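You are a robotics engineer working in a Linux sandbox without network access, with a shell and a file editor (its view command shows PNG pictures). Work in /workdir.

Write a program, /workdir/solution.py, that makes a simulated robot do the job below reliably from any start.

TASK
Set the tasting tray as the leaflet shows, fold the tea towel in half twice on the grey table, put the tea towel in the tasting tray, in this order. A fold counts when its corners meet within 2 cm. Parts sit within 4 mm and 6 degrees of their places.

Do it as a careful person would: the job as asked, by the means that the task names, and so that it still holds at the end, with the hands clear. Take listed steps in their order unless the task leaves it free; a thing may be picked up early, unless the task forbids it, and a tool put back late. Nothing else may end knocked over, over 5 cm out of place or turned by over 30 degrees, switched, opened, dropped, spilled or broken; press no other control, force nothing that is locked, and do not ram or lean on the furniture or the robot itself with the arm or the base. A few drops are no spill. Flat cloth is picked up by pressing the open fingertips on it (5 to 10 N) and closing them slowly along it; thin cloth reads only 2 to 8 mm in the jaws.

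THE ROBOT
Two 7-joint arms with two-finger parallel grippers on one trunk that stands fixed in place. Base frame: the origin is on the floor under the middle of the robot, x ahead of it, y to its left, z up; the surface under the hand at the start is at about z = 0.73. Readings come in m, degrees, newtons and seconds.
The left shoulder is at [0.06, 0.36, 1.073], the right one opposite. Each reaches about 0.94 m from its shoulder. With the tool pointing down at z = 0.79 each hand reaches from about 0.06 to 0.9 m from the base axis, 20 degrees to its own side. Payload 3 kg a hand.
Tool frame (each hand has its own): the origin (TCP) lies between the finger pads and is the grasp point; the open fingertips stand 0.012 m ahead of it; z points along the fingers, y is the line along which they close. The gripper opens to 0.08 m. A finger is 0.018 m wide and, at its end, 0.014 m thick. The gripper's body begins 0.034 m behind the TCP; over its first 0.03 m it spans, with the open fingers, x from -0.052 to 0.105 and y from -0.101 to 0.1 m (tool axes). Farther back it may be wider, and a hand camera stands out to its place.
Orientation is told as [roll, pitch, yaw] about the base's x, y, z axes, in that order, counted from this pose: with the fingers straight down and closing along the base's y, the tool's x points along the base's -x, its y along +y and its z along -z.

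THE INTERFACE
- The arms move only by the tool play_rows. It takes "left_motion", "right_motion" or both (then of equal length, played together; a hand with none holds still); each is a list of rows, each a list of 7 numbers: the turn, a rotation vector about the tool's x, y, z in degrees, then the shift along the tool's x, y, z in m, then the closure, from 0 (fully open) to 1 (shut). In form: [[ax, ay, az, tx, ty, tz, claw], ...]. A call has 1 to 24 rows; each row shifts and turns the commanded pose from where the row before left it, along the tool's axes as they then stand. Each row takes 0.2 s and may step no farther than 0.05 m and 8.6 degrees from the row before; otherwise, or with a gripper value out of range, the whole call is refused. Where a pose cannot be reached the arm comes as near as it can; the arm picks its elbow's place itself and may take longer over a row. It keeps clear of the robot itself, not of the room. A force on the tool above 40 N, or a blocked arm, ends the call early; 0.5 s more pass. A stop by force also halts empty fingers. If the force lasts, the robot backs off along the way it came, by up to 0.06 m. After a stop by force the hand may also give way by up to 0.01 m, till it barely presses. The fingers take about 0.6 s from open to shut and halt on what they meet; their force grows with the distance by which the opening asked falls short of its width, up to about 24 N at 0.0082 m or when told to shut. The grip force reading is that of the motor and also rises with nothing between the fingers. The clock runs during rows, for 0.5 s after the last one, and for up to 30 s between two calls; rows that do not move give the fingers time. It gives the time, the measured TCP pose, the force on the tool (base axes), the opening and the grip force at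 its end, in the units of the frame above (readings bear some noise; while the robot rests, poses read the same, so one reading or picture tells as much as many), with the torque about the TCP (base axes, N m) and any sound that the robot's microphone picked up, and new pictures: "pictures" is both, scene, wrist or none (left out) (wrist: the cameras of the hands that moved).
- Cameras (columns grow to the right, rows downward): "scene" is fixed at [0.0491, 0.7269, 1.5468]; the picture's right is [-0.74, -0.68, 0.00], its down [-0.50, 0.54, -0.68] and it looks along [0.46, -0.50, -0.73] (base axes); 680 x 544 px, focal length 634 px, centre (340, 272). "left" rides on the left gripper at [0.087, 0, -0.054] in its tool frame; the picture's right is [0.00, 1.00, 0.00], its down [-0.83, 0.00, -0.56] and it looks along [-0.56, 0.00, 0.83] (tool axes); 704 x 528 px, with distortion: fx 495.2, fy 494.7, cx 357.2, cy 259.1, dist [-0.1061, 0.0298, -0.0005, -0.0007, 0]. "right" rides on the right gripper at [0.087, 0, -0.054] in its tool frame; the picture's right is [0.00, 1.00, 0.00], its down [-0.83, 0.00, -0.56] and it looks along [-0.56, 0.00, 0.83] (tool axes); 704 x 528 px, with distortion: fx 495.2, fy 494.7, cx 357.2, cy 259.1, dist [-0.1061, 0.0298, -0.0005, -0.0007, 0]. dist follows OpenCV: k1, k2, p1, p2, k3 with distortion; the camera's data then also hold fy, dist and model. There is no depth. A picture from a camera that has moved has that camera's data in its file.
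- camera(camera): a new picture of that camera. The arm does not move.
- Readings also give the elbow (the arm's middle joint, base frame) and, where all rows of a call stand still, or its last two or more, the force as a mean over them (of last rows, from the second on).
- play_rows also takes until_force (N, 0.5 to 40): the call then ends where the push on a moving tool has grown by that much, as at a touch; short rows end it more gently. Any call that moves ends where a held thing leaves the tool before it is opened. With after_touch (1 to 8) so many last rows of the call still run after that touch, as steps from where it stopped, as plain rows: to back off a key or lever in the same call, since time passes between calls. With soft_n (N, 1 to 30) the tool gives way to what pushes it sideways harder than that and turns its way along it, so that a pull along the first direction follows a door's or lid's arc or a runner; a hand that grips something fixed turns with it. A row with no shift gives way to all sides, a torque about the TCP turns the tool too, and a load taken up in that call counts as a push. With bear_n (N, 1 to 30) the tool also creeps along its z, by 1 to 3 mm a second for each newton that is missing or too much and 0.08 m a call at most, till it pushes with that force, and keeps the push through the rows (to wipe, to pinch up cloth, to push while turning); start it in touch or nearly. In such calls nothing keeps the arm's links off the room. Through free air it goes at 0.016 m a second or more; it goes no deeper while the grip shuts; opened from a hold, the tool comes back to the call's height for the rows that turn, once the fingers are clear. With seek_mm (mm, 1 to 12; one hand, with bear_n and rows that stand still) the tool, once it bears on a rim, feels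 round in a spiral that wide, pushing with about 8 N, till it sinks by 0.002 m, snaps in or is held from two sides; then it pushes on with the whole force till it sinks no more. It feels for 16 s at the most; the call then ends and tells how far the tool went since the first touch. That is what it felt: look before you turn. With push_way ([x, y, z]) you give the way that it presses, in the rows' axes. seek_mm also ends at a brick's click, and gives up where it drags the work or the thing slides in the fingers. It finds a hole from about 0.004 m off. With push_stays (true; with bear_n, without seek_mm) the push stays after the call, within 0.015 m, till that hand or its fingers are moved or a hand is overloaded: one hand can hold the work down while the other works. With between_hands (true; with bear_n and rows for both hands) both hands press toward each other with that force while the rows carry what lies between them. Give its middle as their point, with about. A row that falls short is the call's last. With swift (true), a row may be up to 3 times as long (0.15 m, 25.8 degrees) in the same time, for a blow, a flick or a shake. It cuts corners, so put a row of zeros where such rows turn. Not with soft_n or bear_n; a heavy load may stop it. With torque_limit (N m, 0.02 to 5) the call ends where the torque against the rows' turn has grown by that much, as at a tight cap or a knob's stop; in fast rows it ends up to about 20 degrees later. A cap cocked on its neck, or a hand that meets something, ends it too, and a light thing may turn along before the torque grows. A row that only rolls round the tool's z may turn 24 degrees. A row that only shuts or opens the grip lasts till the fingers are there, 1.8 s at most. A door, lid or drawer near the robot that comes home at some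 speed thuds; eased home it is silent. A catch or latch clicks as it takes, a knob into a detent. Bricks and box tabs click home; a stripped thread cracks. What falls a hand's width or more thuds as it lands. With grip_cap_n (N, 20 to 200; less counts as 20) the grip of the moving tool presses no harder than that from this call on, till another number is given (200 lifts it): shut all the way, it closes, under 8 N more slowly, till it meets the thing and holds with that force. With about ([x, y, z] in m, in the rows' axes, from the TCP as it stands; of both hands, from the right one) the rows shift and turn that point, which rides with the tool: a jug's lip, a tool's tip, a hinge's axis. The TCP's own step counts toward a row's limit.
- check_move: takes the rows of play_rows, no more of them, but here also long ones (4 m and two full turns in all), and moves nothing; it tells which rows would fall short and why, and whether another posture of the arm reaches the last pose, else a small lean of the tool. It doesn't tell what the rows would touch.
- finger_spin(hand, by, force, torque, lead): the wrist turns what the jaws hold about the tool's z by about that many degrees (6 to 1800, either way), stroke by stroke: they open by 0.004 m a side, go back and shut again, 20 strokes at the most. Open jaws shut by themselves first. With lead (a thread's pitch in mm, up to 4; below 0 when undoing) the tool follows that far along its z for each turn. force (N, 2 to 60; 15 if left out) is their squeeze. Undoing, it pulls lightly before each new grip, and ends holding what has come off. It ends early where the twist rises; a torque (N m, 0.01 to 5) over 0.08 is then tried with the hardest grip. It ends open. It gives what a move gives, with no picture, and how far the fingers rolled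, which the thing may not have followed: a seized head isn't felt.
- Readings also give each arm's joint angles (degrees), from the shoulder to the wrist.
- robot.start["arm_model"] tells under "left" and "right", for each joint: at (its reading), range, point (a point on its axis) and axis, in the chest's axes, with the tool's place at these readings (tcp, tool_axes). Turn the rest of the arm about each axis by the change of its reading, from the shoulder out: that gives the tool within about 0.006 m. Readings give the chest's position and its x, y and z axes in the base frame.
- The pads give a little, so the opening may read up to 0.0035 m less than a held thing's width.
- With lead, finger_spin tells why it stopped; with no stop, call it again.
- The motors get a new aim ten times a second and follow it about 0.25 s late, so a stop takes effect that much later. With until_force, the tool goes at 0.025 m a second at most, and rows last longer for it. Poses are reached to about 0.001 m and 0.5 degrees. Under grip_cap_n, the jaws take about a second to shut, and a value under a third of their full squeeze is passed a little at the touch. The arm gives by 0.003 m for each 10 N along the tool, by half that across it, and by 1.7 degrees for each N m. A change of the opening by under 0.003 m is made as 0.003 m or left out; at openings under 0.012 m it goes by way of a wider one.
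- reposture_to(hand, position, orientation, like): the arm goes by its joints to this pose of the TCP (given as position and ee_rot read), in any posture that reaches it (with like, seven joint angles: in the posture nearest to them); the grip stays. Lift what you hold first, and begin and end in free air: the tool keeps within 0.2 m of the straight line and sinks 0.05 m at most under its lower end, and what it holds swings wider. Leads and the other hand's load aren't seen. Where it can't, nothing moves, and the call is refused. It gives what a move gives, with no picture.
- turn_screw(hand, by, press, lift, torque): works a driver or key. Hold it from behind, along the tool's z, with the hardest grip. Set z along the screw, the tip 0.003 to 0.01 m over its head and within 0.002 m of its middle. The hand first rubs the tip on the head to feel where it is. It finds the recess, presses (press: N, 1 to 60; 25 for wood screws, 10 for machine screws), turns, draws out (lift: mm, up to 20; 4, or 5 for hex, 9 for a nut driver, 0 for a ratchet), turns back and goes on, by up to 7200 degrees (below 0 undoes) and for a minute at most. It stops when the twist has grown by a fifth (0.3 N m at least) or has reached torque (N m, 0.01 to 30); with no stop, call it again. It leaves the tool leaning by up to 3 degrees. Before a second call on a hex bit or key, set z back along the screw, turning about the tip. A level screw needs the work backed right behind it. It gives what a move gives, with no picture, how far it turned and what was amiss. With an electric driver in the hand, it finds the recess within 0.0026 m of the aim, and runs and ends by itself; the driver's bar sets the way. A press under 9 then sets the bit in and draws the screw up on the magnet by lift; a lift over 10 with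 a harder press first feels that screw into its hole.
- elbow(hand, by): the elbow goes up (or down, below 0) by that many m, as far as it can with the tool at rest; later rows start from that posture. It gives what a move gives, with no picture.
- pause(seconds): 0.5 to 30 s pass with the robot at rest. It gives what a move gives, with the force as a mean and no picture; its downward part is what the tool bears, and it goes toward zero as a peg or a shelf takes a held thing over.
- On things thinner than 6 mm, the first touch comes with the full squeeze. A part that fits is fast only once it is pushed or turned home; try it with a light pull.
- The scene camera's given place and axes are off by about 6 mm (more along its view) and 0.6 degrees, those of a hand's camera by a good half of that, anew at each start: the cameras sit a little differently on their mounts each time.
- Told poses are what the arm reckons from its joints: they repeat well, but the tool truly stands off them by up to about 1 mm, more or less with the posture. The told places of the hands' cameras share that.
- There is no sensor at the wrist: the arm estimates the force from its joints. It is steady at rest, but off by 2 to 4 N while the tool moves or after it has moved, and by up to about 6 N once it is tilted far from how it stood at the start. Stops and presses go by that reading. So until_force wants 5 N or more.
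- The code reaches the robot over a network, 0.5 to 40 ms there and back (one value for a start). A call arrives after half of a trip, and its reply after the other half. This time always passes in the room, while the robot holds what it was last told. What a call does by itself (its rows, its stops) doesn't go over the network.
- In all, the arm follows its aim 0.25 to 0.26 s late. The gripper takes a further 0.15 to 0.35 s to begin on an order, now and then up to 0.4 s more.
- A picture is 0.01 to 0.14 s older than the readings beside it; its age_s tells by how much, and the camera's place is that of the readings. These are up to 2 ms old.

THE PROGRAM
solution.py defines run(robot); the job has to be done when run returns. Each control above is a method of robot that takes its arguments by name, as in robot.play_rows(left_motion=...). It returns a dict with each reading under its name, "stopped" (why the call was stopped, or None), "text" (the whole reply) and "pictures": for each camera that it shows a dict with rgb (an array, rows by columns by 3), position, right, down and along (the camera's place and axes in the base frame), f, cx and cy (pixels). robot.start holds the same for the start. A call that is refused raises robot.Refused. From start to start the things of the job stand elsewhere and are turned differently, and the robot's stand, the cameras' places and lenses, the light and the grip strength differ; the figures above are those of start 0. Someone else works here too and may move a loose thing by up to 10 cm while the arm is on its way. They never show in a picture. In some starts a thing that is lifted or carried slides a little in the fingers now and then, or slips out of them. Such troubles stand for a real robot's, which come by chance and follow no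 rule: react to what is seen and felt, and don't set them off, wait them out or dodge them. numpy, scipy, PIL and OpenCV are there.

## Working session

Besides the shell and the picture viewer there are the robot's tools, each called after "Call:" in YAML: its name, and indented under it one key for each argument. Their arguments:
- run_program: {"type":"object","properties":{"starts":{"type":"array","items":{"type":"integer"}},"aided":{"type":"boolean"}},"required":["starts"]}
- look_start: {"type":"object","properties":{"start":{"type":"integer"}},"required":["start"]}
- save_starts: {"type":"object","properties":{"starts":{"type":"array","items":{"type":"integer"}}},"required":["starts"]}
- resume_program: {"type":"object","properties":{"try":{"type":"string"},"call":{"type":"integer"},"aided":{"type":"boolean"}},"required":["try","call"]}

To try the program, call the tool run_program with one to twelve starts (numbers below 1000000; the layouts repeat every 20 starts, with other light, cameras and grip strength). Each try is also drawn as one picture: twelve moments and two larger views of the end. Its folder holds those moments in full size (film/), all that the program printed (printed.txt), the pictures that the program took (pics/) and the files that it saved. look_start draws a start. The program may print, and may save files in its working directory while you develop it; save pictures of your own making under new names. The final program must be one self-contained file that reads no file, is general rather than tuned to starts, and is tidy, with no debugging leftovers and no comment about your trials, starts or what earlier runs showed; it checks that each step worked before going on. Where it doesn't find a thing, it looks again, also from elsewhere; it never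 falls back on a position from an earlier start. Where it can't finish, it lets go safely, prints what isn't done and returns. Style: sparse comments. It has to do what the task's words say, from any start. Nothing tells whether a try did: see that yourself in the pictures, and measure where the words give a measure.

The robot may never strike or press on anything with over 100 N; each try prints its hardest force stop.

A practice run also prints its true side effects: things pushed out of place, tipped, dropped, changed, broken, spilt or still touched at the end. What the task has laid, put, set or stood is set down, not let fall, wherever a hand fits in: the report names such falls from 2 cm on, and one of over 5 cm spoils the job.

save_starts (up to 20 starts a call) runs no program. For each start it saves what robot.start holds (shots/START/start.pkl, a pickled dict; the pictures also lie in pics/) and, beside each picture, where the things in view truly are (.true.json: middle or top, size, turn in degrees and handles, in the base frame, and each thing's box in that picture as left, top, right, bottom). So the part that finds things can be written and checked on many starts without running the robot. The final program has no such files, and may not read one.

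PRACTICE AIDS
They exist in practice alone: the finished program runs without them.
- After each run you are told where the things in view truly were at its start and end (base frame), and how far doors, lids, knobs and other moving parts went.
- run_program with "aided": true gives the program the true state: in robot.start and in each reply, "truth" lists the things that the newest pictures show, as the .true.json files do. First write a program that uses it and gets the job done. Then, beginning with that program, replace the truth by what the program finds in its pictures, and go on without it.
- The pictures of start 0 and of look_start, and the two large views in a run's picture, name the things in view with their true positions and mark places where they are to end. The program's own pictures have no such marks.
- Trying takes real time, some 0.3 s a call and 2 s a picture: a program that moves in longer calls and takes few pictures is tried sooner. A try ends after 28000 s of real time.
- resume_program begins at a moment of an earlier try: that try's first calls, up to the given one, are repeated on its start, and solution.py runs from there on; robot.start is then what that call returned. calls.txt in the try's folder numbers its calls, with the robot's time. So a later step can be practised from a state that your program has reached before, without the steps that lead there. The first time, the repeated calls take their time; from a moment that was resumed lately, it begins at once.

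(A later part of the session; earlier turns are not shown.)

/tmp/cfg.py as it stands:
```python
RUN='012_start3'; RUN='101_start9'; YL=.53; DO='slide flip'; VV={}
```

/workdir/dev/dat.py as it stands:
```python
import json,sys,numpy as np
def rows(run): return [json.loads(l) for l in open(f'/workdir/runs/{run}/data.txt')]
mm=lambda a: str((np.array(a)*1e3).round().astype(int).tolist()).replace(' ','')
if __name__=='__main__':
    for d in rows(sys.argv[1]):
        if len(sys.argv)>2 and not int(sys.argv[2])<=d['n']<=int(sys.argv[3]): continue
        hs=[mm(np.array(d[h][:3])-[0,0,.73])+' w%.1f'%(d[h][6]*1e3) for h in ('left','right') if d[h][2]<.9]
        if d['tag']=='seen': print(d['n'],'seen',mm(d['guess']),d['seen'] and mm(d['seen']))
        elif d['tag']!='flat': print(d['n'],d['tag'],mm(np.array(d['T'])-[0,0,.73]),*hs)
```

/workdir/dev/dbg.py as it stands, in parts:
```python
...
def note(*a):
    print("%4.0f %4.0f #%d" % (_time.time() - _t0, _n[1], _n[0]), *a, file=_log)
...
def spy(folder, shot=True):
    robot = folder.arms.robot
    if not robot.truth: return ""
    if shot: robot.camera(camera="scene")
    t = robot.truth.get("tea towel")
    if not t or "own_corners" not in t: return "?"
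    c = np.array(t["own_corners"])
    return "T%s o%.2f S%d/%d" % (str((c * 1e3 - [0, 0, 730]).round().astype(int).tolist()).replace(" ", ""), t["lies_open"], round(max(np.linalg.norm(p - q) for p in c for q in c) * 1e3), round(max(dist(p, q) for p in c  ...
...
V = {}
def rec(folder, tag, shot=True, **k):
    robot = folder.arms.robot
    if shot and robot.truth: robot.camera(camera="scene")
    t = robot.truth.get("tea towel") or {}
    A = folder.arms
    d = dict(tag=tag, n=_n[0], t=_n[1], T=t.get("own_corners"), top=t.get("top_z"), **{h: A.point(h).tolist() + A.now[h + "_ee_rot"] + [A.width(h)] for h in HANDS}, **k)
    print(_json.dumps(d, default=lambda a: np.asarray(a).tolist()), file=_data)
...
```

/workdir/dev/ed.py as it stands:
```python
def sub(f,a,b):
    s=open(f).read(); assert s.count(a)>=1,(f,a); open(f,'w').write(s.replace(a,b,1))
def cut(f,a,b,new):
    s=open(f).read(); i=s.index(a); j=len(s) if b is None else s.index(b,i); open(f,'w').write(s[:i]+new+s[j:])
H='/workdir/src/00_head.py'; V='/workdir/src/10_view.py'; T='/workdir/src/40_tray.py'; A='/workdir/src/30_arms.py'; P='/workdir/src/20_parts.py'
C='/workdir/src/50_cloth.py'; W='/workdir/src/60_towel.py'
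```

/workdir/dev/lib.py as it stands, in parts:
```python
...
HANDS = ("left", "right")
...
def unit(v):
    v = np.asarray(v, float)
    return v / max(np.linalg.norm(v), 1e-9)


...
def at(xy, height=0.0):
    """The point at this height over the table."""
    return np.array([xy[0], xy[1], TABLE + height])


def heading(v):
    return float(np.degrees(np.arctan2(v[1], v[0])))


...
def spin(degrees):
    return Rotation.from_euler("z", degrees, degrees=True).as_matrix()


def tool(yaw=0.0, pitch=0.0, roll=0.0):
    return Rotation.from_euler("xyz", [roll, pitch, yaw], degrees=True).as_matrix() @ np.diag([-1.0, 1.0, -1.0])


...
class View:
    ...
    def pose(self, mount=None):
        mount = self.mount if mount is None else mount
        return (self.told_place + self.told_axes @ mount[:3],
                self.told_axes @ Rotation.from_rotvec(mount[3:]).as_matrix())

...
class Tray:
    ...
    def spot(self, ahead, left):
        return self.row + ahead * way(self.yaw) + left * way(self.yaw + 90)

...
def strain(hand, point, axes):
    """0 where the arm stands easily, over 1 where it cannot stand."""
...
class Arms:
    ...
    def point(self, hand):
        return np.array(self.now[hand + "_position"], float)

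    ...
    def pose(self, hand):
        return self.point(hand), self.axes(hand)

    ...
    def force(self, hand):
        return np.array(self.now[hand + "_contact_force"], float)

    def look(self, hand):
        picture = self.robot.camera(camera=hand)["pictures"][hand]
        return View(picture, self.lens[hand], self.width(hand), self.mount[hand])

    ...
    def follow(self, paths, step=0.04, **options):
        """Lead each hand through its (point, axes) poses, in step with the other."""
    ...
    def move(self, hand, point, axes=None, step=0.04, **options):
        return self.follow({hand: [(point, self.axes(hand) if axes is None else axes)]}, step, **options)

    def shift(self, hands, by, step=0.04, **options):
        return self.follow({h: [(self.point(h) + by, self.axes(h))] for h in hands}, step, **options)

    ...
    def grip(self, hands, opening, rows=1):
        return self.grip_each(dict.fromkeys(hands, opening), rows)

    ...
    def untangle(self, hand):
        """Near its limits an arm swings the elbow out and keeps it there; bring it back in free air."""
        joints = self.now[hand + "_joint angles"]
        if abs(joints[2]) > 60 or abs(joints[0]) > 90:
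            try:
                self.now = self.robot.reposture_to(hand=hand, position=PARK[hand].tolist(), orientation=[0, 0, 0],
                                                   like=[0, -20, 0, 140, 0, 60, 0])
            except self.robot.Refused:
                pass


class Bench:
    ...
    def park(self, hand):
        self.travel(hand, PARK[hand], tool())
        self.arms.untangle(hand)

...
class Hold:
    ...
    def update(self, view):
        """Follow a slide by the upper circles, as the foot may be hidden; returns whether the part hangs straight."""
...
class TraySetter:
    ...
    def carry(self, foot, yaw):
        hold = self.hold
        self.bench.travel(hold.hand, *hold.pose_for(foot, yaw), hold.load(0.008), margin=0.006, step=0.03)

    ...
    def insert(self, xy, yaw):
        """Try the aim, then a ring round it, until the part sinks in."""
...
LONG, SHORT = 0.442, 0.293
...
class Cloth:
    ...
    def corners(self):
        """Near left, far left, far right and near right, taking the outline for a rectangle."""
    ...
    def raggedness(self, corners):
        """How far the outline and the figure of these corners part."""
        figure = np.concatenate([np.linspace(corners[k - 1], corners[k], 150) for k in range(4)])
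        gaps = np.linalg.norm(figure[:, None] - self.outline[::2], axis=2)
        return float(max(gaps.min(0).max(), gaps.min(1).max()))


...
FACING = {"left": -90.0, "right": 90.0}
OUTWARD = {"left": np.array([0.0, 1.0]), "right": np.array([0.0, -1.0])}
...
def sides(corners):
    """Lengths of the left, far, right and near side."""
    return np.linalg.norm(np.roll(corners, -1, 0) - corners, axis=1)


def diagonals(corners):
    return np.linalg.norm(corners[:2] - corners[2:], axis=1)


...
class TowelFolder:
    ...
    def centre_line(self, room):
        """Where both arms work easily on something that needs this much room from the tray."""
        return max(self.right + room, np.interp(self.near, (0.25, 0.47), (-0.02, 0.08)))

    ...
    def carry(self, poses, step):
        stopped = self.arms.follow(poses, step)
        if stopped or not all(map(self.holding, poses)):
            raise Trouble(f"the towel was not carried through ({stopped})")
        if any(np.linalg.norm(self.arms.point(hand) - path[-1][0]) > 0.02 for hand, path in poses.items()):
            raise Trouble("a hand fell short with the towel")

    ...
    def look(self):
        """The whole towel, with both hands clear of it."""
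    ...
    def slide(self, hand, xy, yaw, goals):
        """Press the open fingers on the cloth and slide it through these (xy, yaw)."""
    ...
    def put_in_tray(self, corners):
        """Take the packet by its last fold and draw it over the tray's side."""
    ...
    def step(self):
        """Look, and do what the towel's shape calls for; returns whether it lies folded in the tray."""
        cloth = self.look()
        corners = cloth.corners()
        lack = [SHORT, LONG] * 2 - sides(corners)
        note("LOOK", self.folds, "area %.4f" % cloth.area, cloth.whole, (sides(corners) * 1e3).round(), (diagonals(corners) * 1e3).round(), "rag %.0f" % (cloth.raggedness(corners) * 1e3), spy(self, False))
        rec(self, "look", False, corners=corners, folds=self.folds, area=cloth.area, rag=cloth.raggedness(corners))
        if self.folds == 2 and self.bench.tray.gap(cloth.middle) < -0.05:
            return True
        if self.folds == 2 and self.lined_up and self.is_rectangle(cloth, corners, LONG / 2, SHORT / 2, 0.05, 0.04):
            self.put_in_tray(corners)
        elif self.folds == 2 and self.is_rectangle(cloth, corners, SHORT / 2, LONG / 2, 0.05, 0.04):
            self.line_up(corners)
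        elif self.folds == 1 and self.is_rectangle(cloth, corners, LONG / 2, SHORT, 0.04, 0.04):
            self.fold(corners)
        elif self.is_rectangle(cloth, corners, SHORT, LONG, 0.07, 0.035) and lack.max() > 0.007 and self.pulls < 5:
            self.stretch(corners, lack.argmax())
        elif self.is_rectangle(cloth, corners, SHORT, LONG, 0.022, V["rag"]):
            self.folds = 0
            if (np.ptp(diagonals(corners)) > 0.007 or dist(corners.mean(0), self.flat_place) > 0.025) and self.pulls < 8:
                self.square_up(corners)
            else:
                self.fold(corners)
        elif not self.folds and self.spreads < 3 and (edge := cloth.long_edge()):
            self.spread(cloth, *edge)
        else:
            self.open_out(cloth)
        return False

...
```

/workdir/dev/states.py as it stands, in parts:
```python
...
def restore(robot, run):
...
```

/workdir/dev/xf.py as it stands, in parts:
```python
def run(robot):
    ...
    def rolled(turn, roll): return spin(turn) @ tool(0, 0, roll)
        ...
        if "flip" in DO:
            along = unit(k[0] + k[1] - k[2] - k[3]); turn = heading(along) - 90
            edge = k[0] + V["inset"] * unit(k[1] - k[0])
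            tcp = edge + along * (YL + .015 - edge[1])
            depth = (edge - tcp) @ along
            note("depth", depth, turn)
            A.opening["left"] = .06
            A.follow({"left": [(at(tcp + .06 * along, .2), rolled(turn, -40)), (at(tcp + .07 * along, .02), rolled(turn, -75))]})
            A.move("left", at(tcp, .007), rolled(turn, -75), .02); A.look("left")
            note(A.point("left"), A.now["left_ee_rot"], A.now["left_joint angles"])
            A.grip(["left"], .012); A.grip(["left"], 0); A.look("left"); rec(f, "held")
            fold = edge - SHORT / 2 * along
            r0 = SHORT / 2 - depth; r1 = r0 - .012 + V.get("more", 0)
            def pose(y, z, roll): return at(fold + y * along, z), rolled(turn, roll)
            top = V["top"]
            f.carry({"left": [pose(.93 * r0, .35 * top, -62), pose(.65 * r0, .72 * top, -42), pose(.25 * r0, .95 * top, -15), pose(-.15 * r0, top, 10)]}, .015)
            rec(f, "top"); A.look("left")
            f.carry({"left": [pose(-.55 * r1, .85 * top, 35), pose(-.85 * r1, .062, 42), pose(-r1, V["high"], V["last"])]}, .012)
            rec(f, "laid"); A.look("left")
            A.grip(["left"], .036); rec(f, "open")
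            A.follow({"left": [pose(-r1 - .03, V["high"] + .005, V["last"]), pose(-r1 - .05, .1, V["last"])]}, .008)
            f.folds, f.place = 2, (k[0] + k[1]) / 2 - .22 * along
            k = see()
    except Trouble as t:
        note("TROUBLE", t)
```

```bash
cd /workdir; cut -c1-230 runs/126_start9/log.txt; python3 dev/dat.py 126_start9; python3 - <<'E'
import cv2,glob,numpy as np
fs=sorted(glob.glob('/workdir/runs/126_start9/pics/*.png'))
fs=[f for f in fs if int(f.split('/')[-1][:3])>400]
print([f.split('/')[-1] for f in fs])
ims=[cv2.resize(cv2.imread(f),(440,340)) for f in fs[-12:]]
while len(ims)%4: ims.append(ims[0]*0)
cv2.imwrite('/workdir/view/a.png',np.vstack([np.hstack(ims[i:i+4]) for i in range(0,len(ims),4)]))
E
```

```text
   3  524 #4 LOOK area 0.0658 [222. 298. 221. 295.] [369. 371.] rag 7 T[[305,218,3],[306,-73,1],[310,-78,3],[309,216,5]] o0.50 S296/296 [[307.0, 218.0], [529.0, 221.0], [529.0, -77.0], [308.0, -77.0]]
   8  530 #8    press [(14.5, 3)]
  20  537 #10    slid [ 0.6 -0.7  2. ]
  23  542 #13 LOOK area 0.0638 [223. 289. 220. 292.] [367. 363.] rag 7 T[[324,561,-6],[323,270,1],[326,266,3],[327,560,-4]] o0.51 S295/295 [[324.0, 559.0], [546.0, 555.0], [545.0, 266.0], [325.0, 267.0]]
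  23  542 #13 depth 0.012261728260834354 -0.02838051047207557
  29  546 #16 [0.4081 0.5448 0.7366] [-74.9, 0.1, -0.1] [-74.6, 54.3, 25.8, 114.5, 22.5, 78.1, -64.5]
  65  561 #31 LOOK area 0.0331 [223. 149. 220. 149.] [268. 266.] rag 3 T[[328,268,6],[323,269,1],[326,266,4],[335,262,3]] o0.26 S14/14 [[320.0, 412.0], [543.0, 415.0], [544.0, 266.0], [324.0, 264.0]]
4 look [[305,218,3],[306,-73,1],[310,-78,3],[309,216,5]]
13 look [[324,561,-6],[323,270,1],[326,266,3],[327,560,-4]]
20 held [[324,563,-1],[323,270,1],[326,266,3],[329,561,1]] [408,551,6] w2.5
22 top [[337,349,97],[323,270,1],[326,266,3],[339,348,97]] [409,386,102] w2.5
25 laid [[337,264,18],[323,269,1],[326,266,3],[338,264,17]] [410,288,41] w2.5
28 open [[331,267,5],[323,269,1],[326,266,4],[338,262,4]] [410,288,41] w35.6
31 look [[328,268,6],[323,269,1],[326,266,4],[335,262,3]]
['406_left.png', '409_left.png', '412_left.png', '413_scene.png', '415_scene.png', '416_left.png', '418_scene.png', '419_left.png', '421_scene.png', '424_left.png']
```

View /workdir/view/a.png

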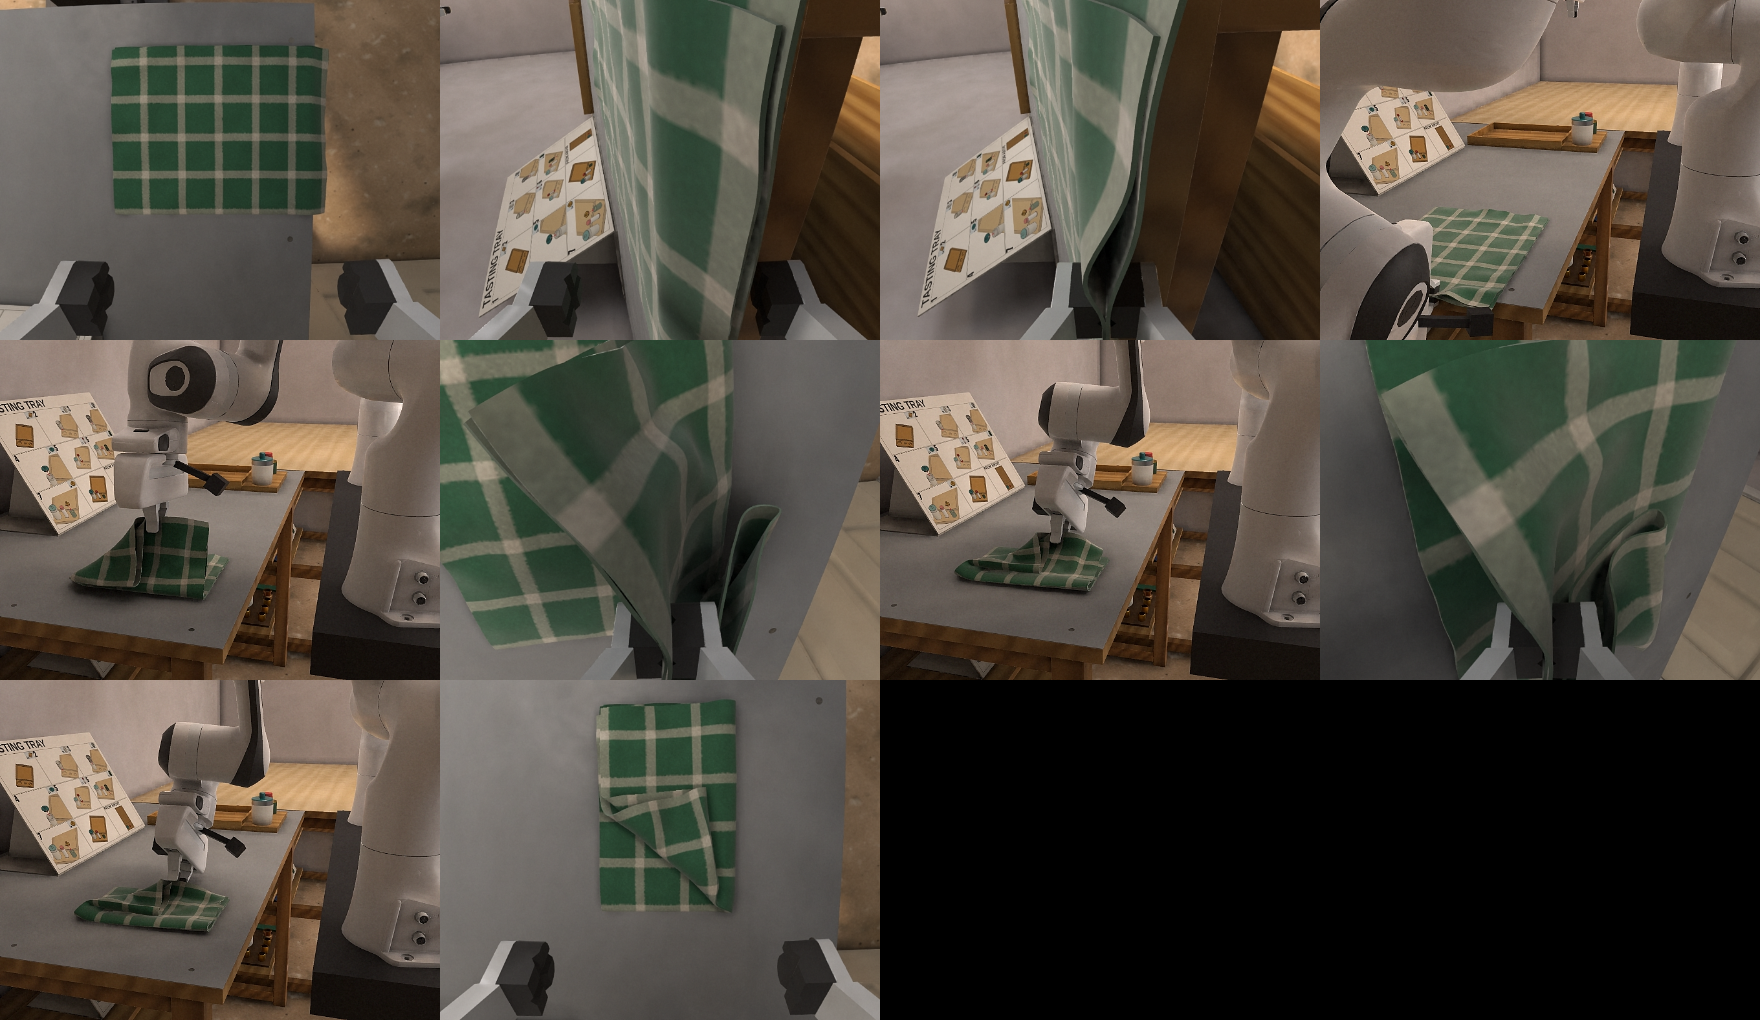

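```bash
cd /workdir
cat > dev/xg.py <<'E'
def run(robot):
    b = restore(robot, RUN)
    f = TowelFolder(b); A = b.arms
    V.update(dict(fold1=(.045,.007,.007,55), fold2=(.08,.007,.016,50), rag=.022, over=.035, inset=.025, top=.1, last=35, high=.04, lean=-45, short=.007), **VV)
    f.place, f.folds = f.flat_place - [.02, 0], 1
    def see():
        c = f.look(); k = c.corners()
        note("LOOK", "area %.4f" % c.area, (sides(k) * 1e3).round(), (diagonals(k) * 1e3).round(), "rag %.0f" % (c.raggedness(k) * 1e3), spy(f, False), (k * 1e3).round().tolist())
        rec(f, "look", False, corners=k)
        return k
    try:
        note("near", f.near, f.right)
        if "slide" in DO:
            k = see()
            turn = heading(k[0] + k[1] - k[2] - k[3]) - 90
            y = f.centre_line(.26)
            goal = np.array([f.near - V["over"] + SHORT / 2, y]); mid = np.array([f.near + .17, y])
            f.slide("left", k.mean(0), turn - 90, [(mid, -45), (mid, 0), (goal, 0)])
            f.place = goal
        else:
            f.place = np.array([f.near + .11, f.centre_line(.26)])
        k = see()
        if "flip" in DO:
            along = unit(k[1] + k[2] - k[0] - k[3]); turn = heading(along)
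            ends = {"left": (k[0], k[1]), "right": (k[3], k[2])}
            def axes(h, lean): return spin(turn) @ Rotation.from_euler("y", lean, degrees=True).as_matrix() @ tool(FACING[h], -19)
            L = np.radians(V["lean"])
            start, goal = {}, {}
            for h, (a, z) in ends.items():
                inward = -V["inset"] * spin(turn)[:2, :2] @ OUTWARD[h]
                depth = f.near - .004 - a[0]
                start[h] = a + inward + depth * along
                goal[h] = z + inward - (depth - .012 + .003 + V["short"]) * along
                note(h, "depth", depth)
            def tips(back, up): return {h: [(at(start[h] - back * along, up) - .012 * axes(h, V["lean"])[:, 2], axes(h, V["lean"]))] for h in HANDS}
            A.opening = dict.fromkeys(HANDS, .07)
            A.follow({h: [(at(start[h] + .12 * OUTWARD[h] + [.05, 0], .25), tool(FACING[h] / 2)), (at(start[h] + .05 * OUTWARD[h], .14), axes(h, -20))] for h in HANDS}, .048)
            A.follow(tips(.03, .06)); A.follow(tips(.02, .006), .02); A.follow(tips(0, .005), .01)
            for h in HANDS: note(A.point(h), tips(0, .005)[h][0][0], A.now[h + "_ee_rot"], A.now[h + "_joint angles"], round(strain(h, *A.pose(h)), 2), A.force(h))
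            A.look("right")
            A.grip(HANDS, .012); A.grip(HANDS, 0); A.look("right"); rec(f, "held")
            top = V["top"]
            def path(stages): return {h: [(at(start[h] + t * (goal[h] - start[h]), z), axes(h, lean)) for t, z, lean in stages] for h in HANDS}
            f.carry(path([(.01, .4 * top, V["lean"]), (.15, .75 * top, .7 * V["lean"]), (.35, .97 * top, -12), (.57, top, 10)]), .015)
            rec(f, "top"); A.look("right")
            f.carry(path([(.77, .85 * top, 35), (.925, .062, 42), (1, V["high"], V["last"])]), .012)
            rec(f, "laid"); A.look("right")
            A.grip(HANDS, .036); rec(f, "open")
            A.shift(HANDS, np.r_[.03 * along, .005], .008); A.shift(HANDS, np.r_[.01 * along, .07], .02)
            f.folds, f.place = 2, (k[1] + k[2]) / 2 - .07 * along
            k = see()
        if "tray" in DO:
            tray, middle = b.tray, k.mean(0)
            facing = heading(k[1] + k[2] - k[0] - k[3])
            f.place = tray.spot(0.175, 0.225)
            b.park("left")
            f.slide("right", middle, facing, [((middle + f.place) / 2 + [0, 0.02], tray.yaw + 90), (f.place, tray.yaw + 90)])
            f.put_in_tray(see()); see()
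    except Trouble as t:
        note("TROUBLE", t)
E
grep -o "'[0-9]*_start13'" dev/states.py | tr '\n' ' '; ./rx dev/xg.py "RUN='043_start13'; DO='slide flip tray'; VV={}"
```

```text
'009_start13' '012_start13' '043_start13' '064_start13' 
```

Call:
resume_program:
  try: "077_start13"
  call: 314
  aided: true

```text
start 13: the program ran to its end; ended at 486 s after 22 calls; force stops 0; side effects: none; picture: runs/127_start13/film.png
truly, at the start (base frame, m): tasting cup middle [0.458, -0.245, 0.763], turned -105.0 degrees; infuser basket middle [0.634, -0.314, 0.757], turned -176.0 degrees; cup lid middle [0.48, -0.127, 0.743], turned 46.0 degrees; sand timer middle [0.566, -0.193, 0.772], turned -79.0 degrees; leaf caddy middle [0.663, -0.226, 0.753], turned -167.0 degrees; caddy lid middle [0.694, -0.091, 0.742], turned 133.0 degrees; tea towel middle [0.547, 0.088, 0.75], its own corners [[0.422, 0.097, 0.731], [0.505, 0.045, 0.731], [0.7, 0.125, 0.731], [0.571, 0.022, 0.735]], 19% lying open; grey table top [0.68, -0.135, 0.73], turned -90.0 degrees; tasting tray top [0.643, -0.465, 0.736], turned -90.0 degrees; tasting tray middle [0.595, -0.465, 0.744], turned -90.0 degrees
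truly, at the end (base frame, m): cup lid middle [0.458, -0.4, 0.821], turned 46.0 degrees; sand timer middle [0.458, -0.474, 0.778], turned -159.0 degrees; leaf caddy middle [0.457, -0.537, 0.759], turned 142.0 degrees; caddy lid middle [0.457, -0.537, 0.787], turned -158.0 degrees; tea towel middle [0.481, 0.031, 0.732], its own corners [[0.333, -0.062, 0.711], [0.619, -0.082, 0.732], [0.62, -0.081, 0.731], [0.337, -0.055, 0.705]], 47% lying open; grey table top [0.68, -0.135, 0.73], turned -90.0 degrees; tasting tray top [0.643, -0.465, 0.736], turned -90.0 degrees
```

```bash
cd /workdir; cut -c1-230 runs/127_start13/log.txt; python3 dev/dat.py 127_start13; tail -12 runs/127_start13/trace.txt | cut -c1-330; cat > sh <<'E'
#!/bin/bash
# sh RUN [count] [pattern]: the last pictures of a run
cd /workdir; python3 - "$@" <<'P'
import cv2,glob,numpy as np,sys
n=int(sys.argv[2]) if len(sys.argv)>2 else 8
fs=sorted(glob.glob(f'/workdir/runs/{sys.argv[1]}/pics/*{sys.argv[3] if len(sys.argv)>3 else ""}.png'),key=lambda f:int(f.split('/')[-1].split('_')[0]))[-n:]
print([f.split('/')[-1][:-4] for f in fs])
ims=[cv2.resize(cv2.imread(f),(400,310)) for f in fs]
while len(ims)%4: ims.append(ims[0]*0)
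cv2.imwrite('/workdir/view/a.png',np.vstack([np.hstack(ims[i:i+4]) for i in range(0,len(ims),4)]))
P
E
chmod +x sh; ./sh 127_start13 4
```

```text
 407    0 #2 near 0.3640000000000002 -0.3602353498563793
 409  459 #4 LOOK area 0.0665 [225. 300. 223. 297.] [373. 373.] rag 5 T[[403,174,6],[410,-120,2],[410,-120,1],[409,175,3]] o0.51 S295/295 [[403.0, 174.0], [628.0, 180.0], [632.0, -120.0], [409.0, -122.0]]
 414  466 #8    press [(14.7, 2)]
 423  470 #9    slid [-1.  -0.6  1.9]
 426  473 #12 LOOK area 0.0616 [269. 221. 281. 226.] [357. 351.] rag 9 T[[333,-62,-19],[619,-82,2],[620,-81,1],[337,-55,-25]] o0.47 S288/288 [[359.0, 158.0], [627.0, 138.0], [622.0, -84.0], [342.0, -67.0]]
 426  473 #12 left depth 0.0011415904436380409
 426  473 #12 right depth 0.01827939147539226
 430  482 #16 [0.3391 0.1553 0.813 ] [0.35057463 0.13736409 0.74302299] [36.7, -15.6, -105.2] [-35.3, -58.0, 111.7, 166.4, 154.7, 41.2, -156.0] 1.01 [-1.8 -0.4 -1.1]
 430  482 #16 [ 0.3519 -0.0789  0.848 ] [ 0.35337175 -0.04663363  0.74302299] [-28.4, -16.6, 95.0] [89.6, 16.8, -41.1, 168.9, -0.8, -32.8, -37.2] 0.65 [-2.6  0.5  0.2]
 434  486 #22 TROUBLE the towel was not carried through (None)
4 look [[403,174,6],[410,-120,2],[410,-120,1],[409,175,3]]
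12 look [[333,-62,-19],[619,-82,2],[620,-81,1],[337,-55,-25]]
21 held [[333,-62,-19],[619,-82,2],[620,-81,1],[337,-55,-25]] [339,155,83] w0.0 [352,-79,118] w0.0
#11 472.7 play_rows L[6 [ -10.3   -1.7 -251.9] c0.00] p[0.5398 0.0316 1.0597] r[-0.2 29.8 -0.2] f[-1.3 -1.3  0.9] w0.0799 g0 {} 
#12 472.7 camera {'camera': 'left'} 
#13 477.5 play_rows L[15 [136.1  79.  228.2] c0.12] p[0.3584 0.183  0.8706] r[  20.7  -17.6 -100.4] f[-0.9  0.2 -1.2] w0.0699 g0 R[15 [-99.1 325.3 226. ] c0.12] p[ 0.3613 -0.0932  0.8692] r[-20.8 -17.8  92.7] f[-2.  -0.6  1.1] w0.0699 g0 {} 
#14 481.1 play_rows L[4 [-28.7 -65.2  58.5] c0.12] p[0.3405 0.1617 0.8348] r[  34.1  -16.  -104.1] f[-2.  -0.3 -0.2] w0.0699 g0 R[4 [-29.8  70.1  54.4] c0.12] p[ 0.3517 -0.0808  0.8508] r[-27.9 -16.9  95. ] f[-0.4  0.6  1.6] w0.0699 g0 {}  right hand out of reach, approached as far as the arm can: row 2 (row 2: joint 6 at its en
#15 481.8 play_rows L[6 [ -0.6 -62.1  70.5] c0.12] p[0.3379 0.1574 0.8195] r[  36.1  -15.5 -105. ] f[-2.5  0.4 -1. ] w0.0699 g0 R[6 [-7.5 76.8 83.3] c0.12] p[ 0.3515 -0.0799  0.8501] r[-27.9 -16.9  95. ] f[-1.1 -0.5 -1.5] w0.0699 g0 {}  right hand out of reach, approached as far as the arm can: row 1 (row 1: joint 6 at its end (
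#16 482.5 play_rows L[12 [  4.  -37.6  70.5] c0.12] p[0.3391 0.1553 0.813 ] r[  36.7  -15.6 -105.2] f[-1.8 -0.4 -1.1] w0.0699 g0 R[12 [-3.2 61.5 93.2] c0.12] p[ 0.3519 -0.0789  0.848 ] r[-28.4 -16.6  95. ] f[-2.6  0.5  0.2] w0.0699 g0 {}  right hand out of reach, approached as far as the arm can: row 1 (row 1: joint 6 at its end
#17 482.5 camera {'camera': 'right'} 
#18 484.1 play_rows L[1 [0. 0. 0.] c0.85] p[0.339  0.1554 0.813 ] r[  36.7  -15.6 -105.1] f[-0.9 -0.7 -0.8] w0.0118 g0 R[1 [0. 0. 0.] c0.85] p[ 0.3519 -0.079   0.8479] r[-28.4 -16.6  95. ] f[-2.4  0.8  0.6] w0.0118 g0 {} 
#19 485.2 play_rows L[1 [0. 0. 0.] c1.00] p[0.339  0.1554 0.813 ] r[  36.7  -15.6 -105.1] f[-0.9 -0.8 -0.7] w0.0000 g23 R[1 [0. 0. 0.] c1.00] p[ 0.3519 -0.079   0.8479] r[-28.4 -16.6  95. ] f[-2.4  0.8  0.6] w0.0000 g23 {} 
#20 485.2 camera {'camera': 'right'} 
#21 485.2 camera {'camera': 'scene'} 
#22 486.0 play_rows L[18 [ -5.4 158.6  52.8] c1.00] p[0.3425 0.1516 0.8058] r[  38.9  -15.1 -105.7] f[-1.2  1.2 -1.5] w0.0000 g23 R[18 [ -14.5 -120.4   74. ] c1.00] p[ 0.3521 -0.0774  0.8468] r[-28.6 -16.1  95.1] f[-1.   2.1 -0.2] w0.0000 g24 {}  right hand out of reach, approached as far as the arm can: row 1 (row 1: joint 6 at
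['370_left', '375_right', '378_right', '379_scene']
```

View /workdir/view/a.png

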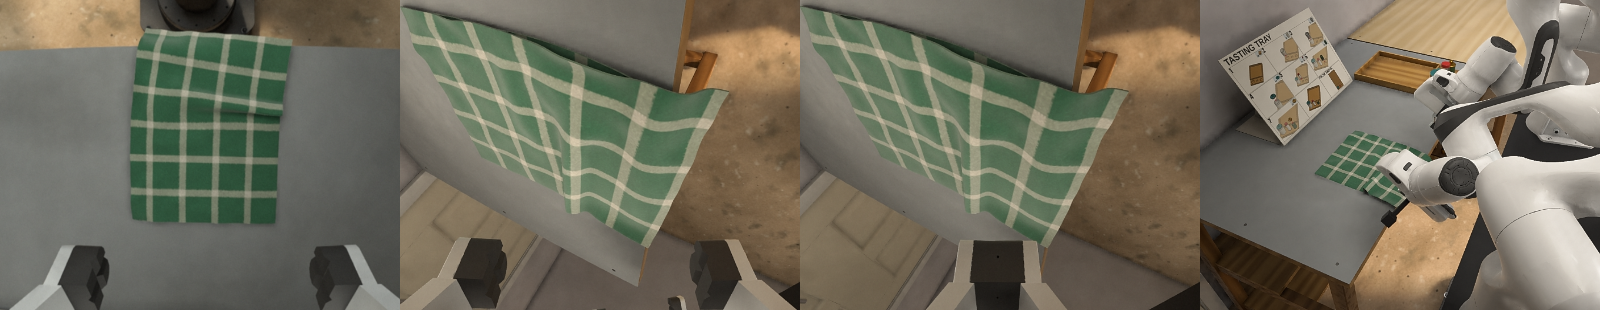

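```bash
cd /workdir
python3 - <<'E'
import sys; sys.path.insert(0,'dev')
from ed import *
F='dev/xf.py'
cut(F,'            top = V["top"]','            rec(f, "laid")','''            for leg in V["path"]:
                f.carry({"left": [pose(t * (r0 if t > 0 else r1), z, roll) for t, z, roll in leg]}, V.get("step", .015))
                rec(f, "top")
''')
sub(F,'rec(f, "laid"); A.look("left")','A.look("left")')
sub(F,'''            A.move("left", at(tcp, .007), rolled(turn, -75), .02); A.look("left")''','''            A.move("left", at(tcp, .007), rolled(turn, -75), .02)''')
sub(F,'A.grip(["left"], 0); A.look("left"); rec(f, "held")','A.grip(["left"], 0)')
E
./rx dev/xf.py "RUN='101_start9'; YL=.53; DO='slide flip'; VV=dict(inset=.11, path=[[(.95,.03,-45),(.85,.05,-10)],[(.65,.065,25),(.4,.075,45)],[(0,.08,50),(-.5,.075,48)],[(-.85,.062,42),(-1,.04,35)]])"
```

```text
(no output)
```

Call:
resume_program:
  try: "113_start9"
  call: 345
  aided: true

```text
start 9: the program ran to its end; ended at 564 s after 31 calls; force stops 0; side effects: none; picture: runs/128_start9/film.png
truly, at the start (base frame, m): tasting cup middle [0.57, -0.104, 0.763], turned 75.0 degrees; infuser basket middle [0.368, -0.138, 0.757], turned -12.0 degrees; cup lid middle [0.446, 0.068, 0.743], turned 147.0 degrees; sand timer middle [0.343, -0.036, 0.772], turned -84.0 degrees; leaf caddy middle [0.499, -0.022, 0.753], turned -93.0 degrees; caddy lid middle [0.552, 0.068, 0.742], turned -178.0 degrees; tea towel middle [0.487, 0.257, 0.752], its own corners [[0.349, 0.224, 0.731], [0.447, 0.19, 0.731], [0.59, 0.345, 0.731], [0.565, 0.367, 0.731]], 20% lying open; grey table top [0.58, 0.015, 0.73], turned -90.0 degrees; tasting tray top [0.543, -0.315, 0.736], turned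 -90.0 degrees; tasting tray middle [0.495, -0.315, 0.744], turned -90.0 degrees; tasting tray leaflet middle [0.774, 0.026, 0.863], turned -91.0 degrees
truly, at the end (base frame, m): tasting cup middle [0.358, -0.249, 0.769], turned 75.0 degrees; infuser basket middle [0.358, -0.249, 0.787], turned 38.0 degrees; cup lid middle [0.359, -0.248, 0.821], turned 158.0 degrees; sand timer middle [0.358, -0.323, 0.778], turned -131.0 degrees; leaf caddy middle [0.357, -0.387, 0.759], turned -142.0 degrees; caddy lid middle [0.357, -0.386, 0.787], turned 152.0 degrees; tea towel middle [0.432, 0.34, 0.736], its own corners [[0.399, 0.327, 0.733], [0.323, 0.27, 0.731], [0.326, 0.266, 0.733], [0.418, 0.336, 0.733]], 26% lying open; grey table top [0.58, 0.015, 0.73], turned -90.0 degrees; tasting tray top [0.543, -0.315, 0.736], turned -90.0 degrees; tasting tray middle [0.495, -0.315, 0.744], turned -90.0 degrees; tasting tray leaflet middle [0.774, 0.026, 0.863], turned -91.0 degrees
```

```bash
cd /workdir; R=$(ls runs | tail -1); cut -c1-150 runs/$R/log.txt | tail -3; python3 dev/dat.py $R; ./sh $R 7
```

```text
  29  542 #13 depth 0.011979004020512926 0.41364738226329223
  31  546 #15 [0.431  0.546  0.7369] [-75.0, 0.1, 0.2] [-74.2, 56.4, 27.6, 111.4, 22.4, 78.3, -62.1]
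  73  564 #31 LOOK area 0.0331 [228. 149. 220. 147.] [270. 268.] rag 4 T[[399,327,3],[323,270,1],[326,266,3],[418,336,3]] o0.26 S116/116 [[319.0, 414.
4 look [[305,218,3],[306,-73,1],[310,-78,3],[309,216,5]]
13 look [[322,561,-5],[323,269,1],[327,265,3],[325,560,-3]]
19 top [[333,556,35],[323,269,1],[327,266,3],[338,551,37]] [432,520,51] w2.5
21 top [[367,429,7],[323,270,1],[326,266,3],[381,413,4]] [432,464,75] w2.5
23 top [[387,352,4],[323,270,1],[326,266,3],[407,368,5]] [434,350,75] w2.5
25 top [[399,327,3],[323,270,1],[326,266,3],[418,336,3]] [433,288,40] w2.5
28 open [[399,327,3],[323,270,1],[326,266,3],[418,336,3]] [433,288,40] w35.6
31 look [[399,327,3],[323,270,1],[326,266,3],[418,336,3]]
['413_scene', '415_scene', '417_scene', '419_scene', '420_left', '422_scene', '425_left']
```

View /workdir/view/a.png

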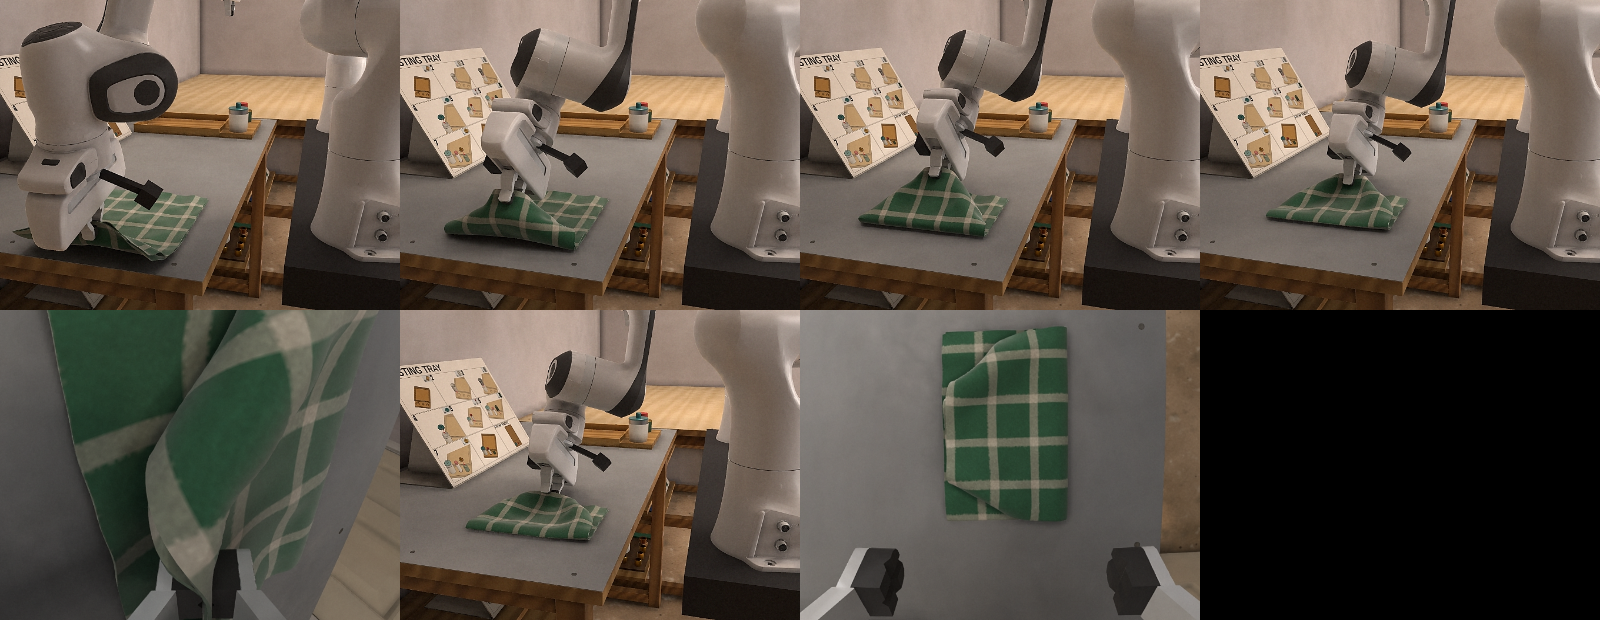

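```bash
cd /workdir; ./rx dev/xf.py "RUN='101_start9'; YL=.53; DO='slide flip'; VV=dict(inset=.11, path=[[(.93,.035,-58),(.7,.072,-35)],[(.3,.092,-10),(-.1,.095,5)],[(-.5,.08,15)],[(-.8,.06,30)],[(-1,.04,35)]])"
```

```text
(no output)
```

Call:
resume_program:
  try: "113_start9"
  call: 345
  aided: true

```text
start 9: the program ran to its end; ended at 564 s after 33 calls; force stops 0; side effects: none; picture: runs/129_start9/film.png
truly, at the start (base frame, m): tasting cup middle [0.57, -0.104, 0.763], turned 75.0 degrees; infuser basket middle [0.368, -0.138, 0.757], turned -12.0 degrees; cup lid middle [0.446, 0.068, 0.743], turned 147.0 degrees; sand timer middle [0.343, -0.036, 0.772], turned -84.0 degrees; leaf caddy middle [0.499, -0.022, 0.753], turned -93.0 degrees; caddy lid middle [0.552, 0.068, 0.742], turned -178.0 degrees; tea towel middle [0.487, 0.257, 0.752], its own corners [[0.349, 0.224, 0.731], [0.447, 0.19, 0.731], [0.59, 0.345, 0.731], [0.565, 0.367, 0.731]], 20% lying open; grey table top [0.58, 0.015, 0.73], turned -90.0 degrees; tasting tray top [0.543, -0.315, 0.736], turned -90.0 degrees; tasting tray middle [0.495, -0.315, 0.744], turned -90.0 degrees; tasting tray leaflet middle [0.774, 0.026, 0.863], turned -91.0 degrees
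truly, at the end (base frame, m): tasting cup middle [0.358, -0.249, 0.769], turned 75.0 degrees; infuser basket middle [0.358, -0.249, 0.787], turned 38.0 degrees; cup lid middle [0.359, -0.248, 0.821], turned 158.0 degrees; sand timer middle [0.358, -0.323, 0.778], turned -131.0 degrees; leaf caddy middle [0.357, -0.387, 0.759], turned -142.0 degrees; caddy lid middle [0.357, -0.386, 0.787], turned 152.0 degrees; tea towel middle [0.429, 0.338, 0.734], its own corners [[0.328, 0.276, 0.735], [0.321, 0.27, 0.731], [0.325, 0.266, 0.733], [0.378, 0.298, 0.733]], 26% lying open; grey table top [0.58, 0.015, 0.73], turned -90.0 degrees; tasting tray top [0.543, -0.315, 0.736], turned -90.0 degrees; tasting tray middle [0.495, -0.315, 0.744], turned -90.0 degrees; tasting tray leaflet middle [0.774, 0.026, 0.863], turned -91.0 degrees
```

```bash
cd /workdir; R=$(ls runs | tail -1); cut -c1-150 runs/$R/log.txt | tail -1; python3 dev/dat.py $R; ./sh $R 8
```

```text
  79  564 #33 LOOK area 0.0330 [227. 151. 218. 149.] [268. 269.] rag 6 T[[328,276,5],[321,270,1],[325,266,3],[378,298,3]] o0.26 S64/64 [[318.0, 415.0]
4 look [[305,218,3],[306,-73,1],[310,-78,3],[309,216,5]]
13 look [[322,561,-6],[321,270,1],[325,267,3],[326,560,-4]]
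19 top [[368,550,12],[321,270,1],[325,266,3],[371,543,20]] [433,500,72] w2.5
21 top [[396,473,62],[321,270,1],[325,266,3],[381,462,69]] [432,398,95] w2.5
23 top [[363,304,32],[321,270,1],[325,266,3],[365,300,28]] [432,349,80] w2.5
25 top [[351,284,9],[321,270,1],[325,266,3],[375,298,3]] [432,313,60] w2.5
27 top [[336,271,4],[321,270,1],[325,266,3],[379,298,3]] [432,288,39] w2.5
30 open [[328,276,5],[321,270,1],[325,266,2],[378,298,3]] [432,288,39] w35.6
33 look [[328,276,5],[321,270,1],[325,266,3],[378,298,3]]
['413_scene', '415_scene', '417_scene', '419_scene', '421_scene', '422_left', '424_scene', '427_left']
```

View /workdir/view/a.png

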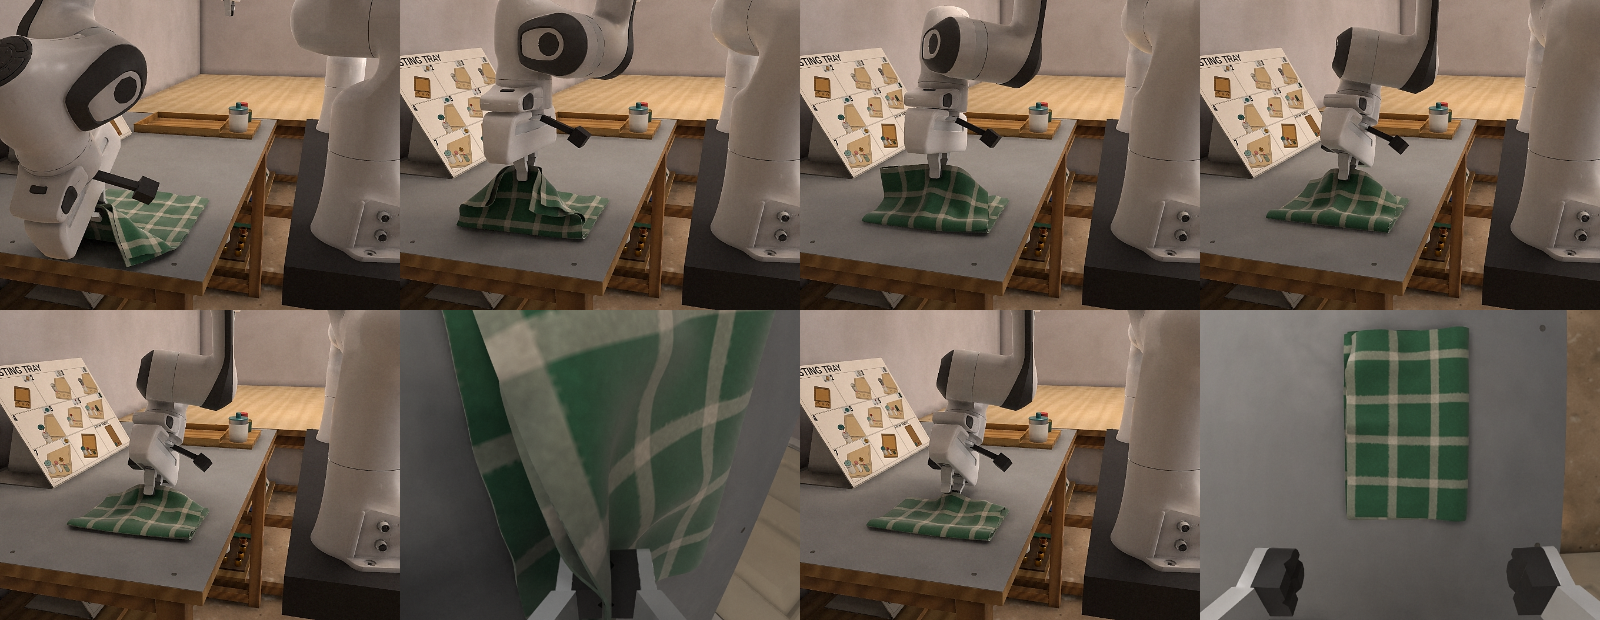

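```bash
cd /workdir
sed -n '/^def spot_borders/,/^def /p' src/*.py; grep -n "def is_grey" -A6 src/*.py; grep -n "def hues" -A6 src/*.py; sed -n '/^class Grid/,/^def /p' src/10_view.py; sed -n '/^class Tray/,/^def /p' src/20_parts.py
```

```text
def spot_borders(view, grid):
    """The table's near edge and the leaflet's foot."""
    rgb, valid = view.chart(grid)
    log, valid = np.log(rgb + 8), cv2.erode(valid.astype(np.uint8), np.ones((15, 5)))
    step = slopes(log)[0]
    crest = np.linalg.norm(step, axis=2)
    crest = ramp(crest, 0.03, 0.07) * (crest >= ndimage.maximum_filter1d(crest, 5, axis=0)) * valid
    soft = blur(log, 1.2)
    before, after, well_before = (np.roll(soft, n, 0) for n in (4, -4, 7))
    grey_before, grey_after = (is_grey(*hues(np.exp(v) - 8)) for v in (before, after))
    paler = ramp(after.mean(2) - np.maximum(before, well_before).mean(2), 0.08, 0.2)
    plain = np.roll(ramp(blur(np.linalg.norm(slopes(soft), axis=0).mean(2), 6), 0.012, 0.007), -25, 0)
    edge = straight_edge(crest * grey_after * plain * ramp(np.linalg.norm(after - before, axis=2), 0.1, 0.2), grid, 0.12)
    x, y, _ = np.moveaxis(grid.points(), -1, 0)
    behind = x > edge[0] + edge[1] * y + 0.15 if edge else True
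    return edge, straight_edge(crest * grey_before * grey_after * paler * behind, grid, 0.14)


# ---------------------------------------------------------------- the arms

def hand_points(width):
src/20_parts.py:24:def is_grey(r, b):
src/20_parts.py-25-    return ramp(np.hypot(r, b), 0.3, 0.18)
src/20_parts.py-26-
src/20_parts.py-27-
src/20_parts.py-28-@dataclass(frozen=True)
src/20_parts.py-29-class Part:
src/20_parts.py-30-    """A round part. Heights count from its foot; a circle is (height, radius)."""
src/10_view.py:115:def hues(rgb):
src/10_view.py-116-    """Red against green and blue against green, as log ratios."""
src/10_view.py-117-    log = np.log(rgb + 4)
src/10_view.py-118-    return log[..., 0] - log[..., 1], log[..., 2] - log[..., 1]
src/10_view.py-119-
src/10_view.py-120-
src/10_view.py-121-def ring_score(field, radii, cell):
class Grid:
    """A level raster; rows run along x and columns along y."""

    def __init__(self, low, high, cell):
        self.low, self.cell = np.array(low[:2], float), cell
        self.shape = tuple(int(n) + 1 for n in (np.array(high[:2]) - self.low) / cell)

    @classmethod
    def around(cls, middle, reach, cell):
        return cls(np.array(middle[:2]) - reach, np.array(middle[:2]) + reach, cell)

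    def points(self, height=0.0):
        xy = self.xy(np.moveaxis(np.indices(self.shape), 0, -1))
        return np.dstack([xy, np.full(self.shape, TABLE + height)])

    def xy(self, index):
        return self.low + np.asarray(index) * self.cell

    def index(self, xy):
        return (np.asarray(xy)[..., :2] - self.low) / self.cell

    def read(self, image, xy):
        return sample(image.astype(np.float32), self.index(xy)[..., ::-1])


def blur(image, sigma):
class Tray:
    row: np.ndarray   # middle of the row of pockets
    yaw: float

    def spot(self, ahead, left):
        return self.row + ahead * way(self.yaw) + left * way(self.yaw + 90)

    def pocket(self, k):
        return self.spot(0, POCKETS[k][0])

    def local(self, points):
        return (np.asarray(points)[..., :2] - self.row) @ np.array([way(self.yaw), way(self.yaw + 90)]).T

    def gap(self, points):
        """Level distance from its outline, below 0 inside."""
        q = np.abs(self.local(points) - [0.137, 0]) - [0.185, 0.105]
        return np.linalg.norm(np.maximum(q, 0), axis=-1) + np.minimum(q.max(-1), 0)


def part_score(view, part, grid, foot=0.0):
```

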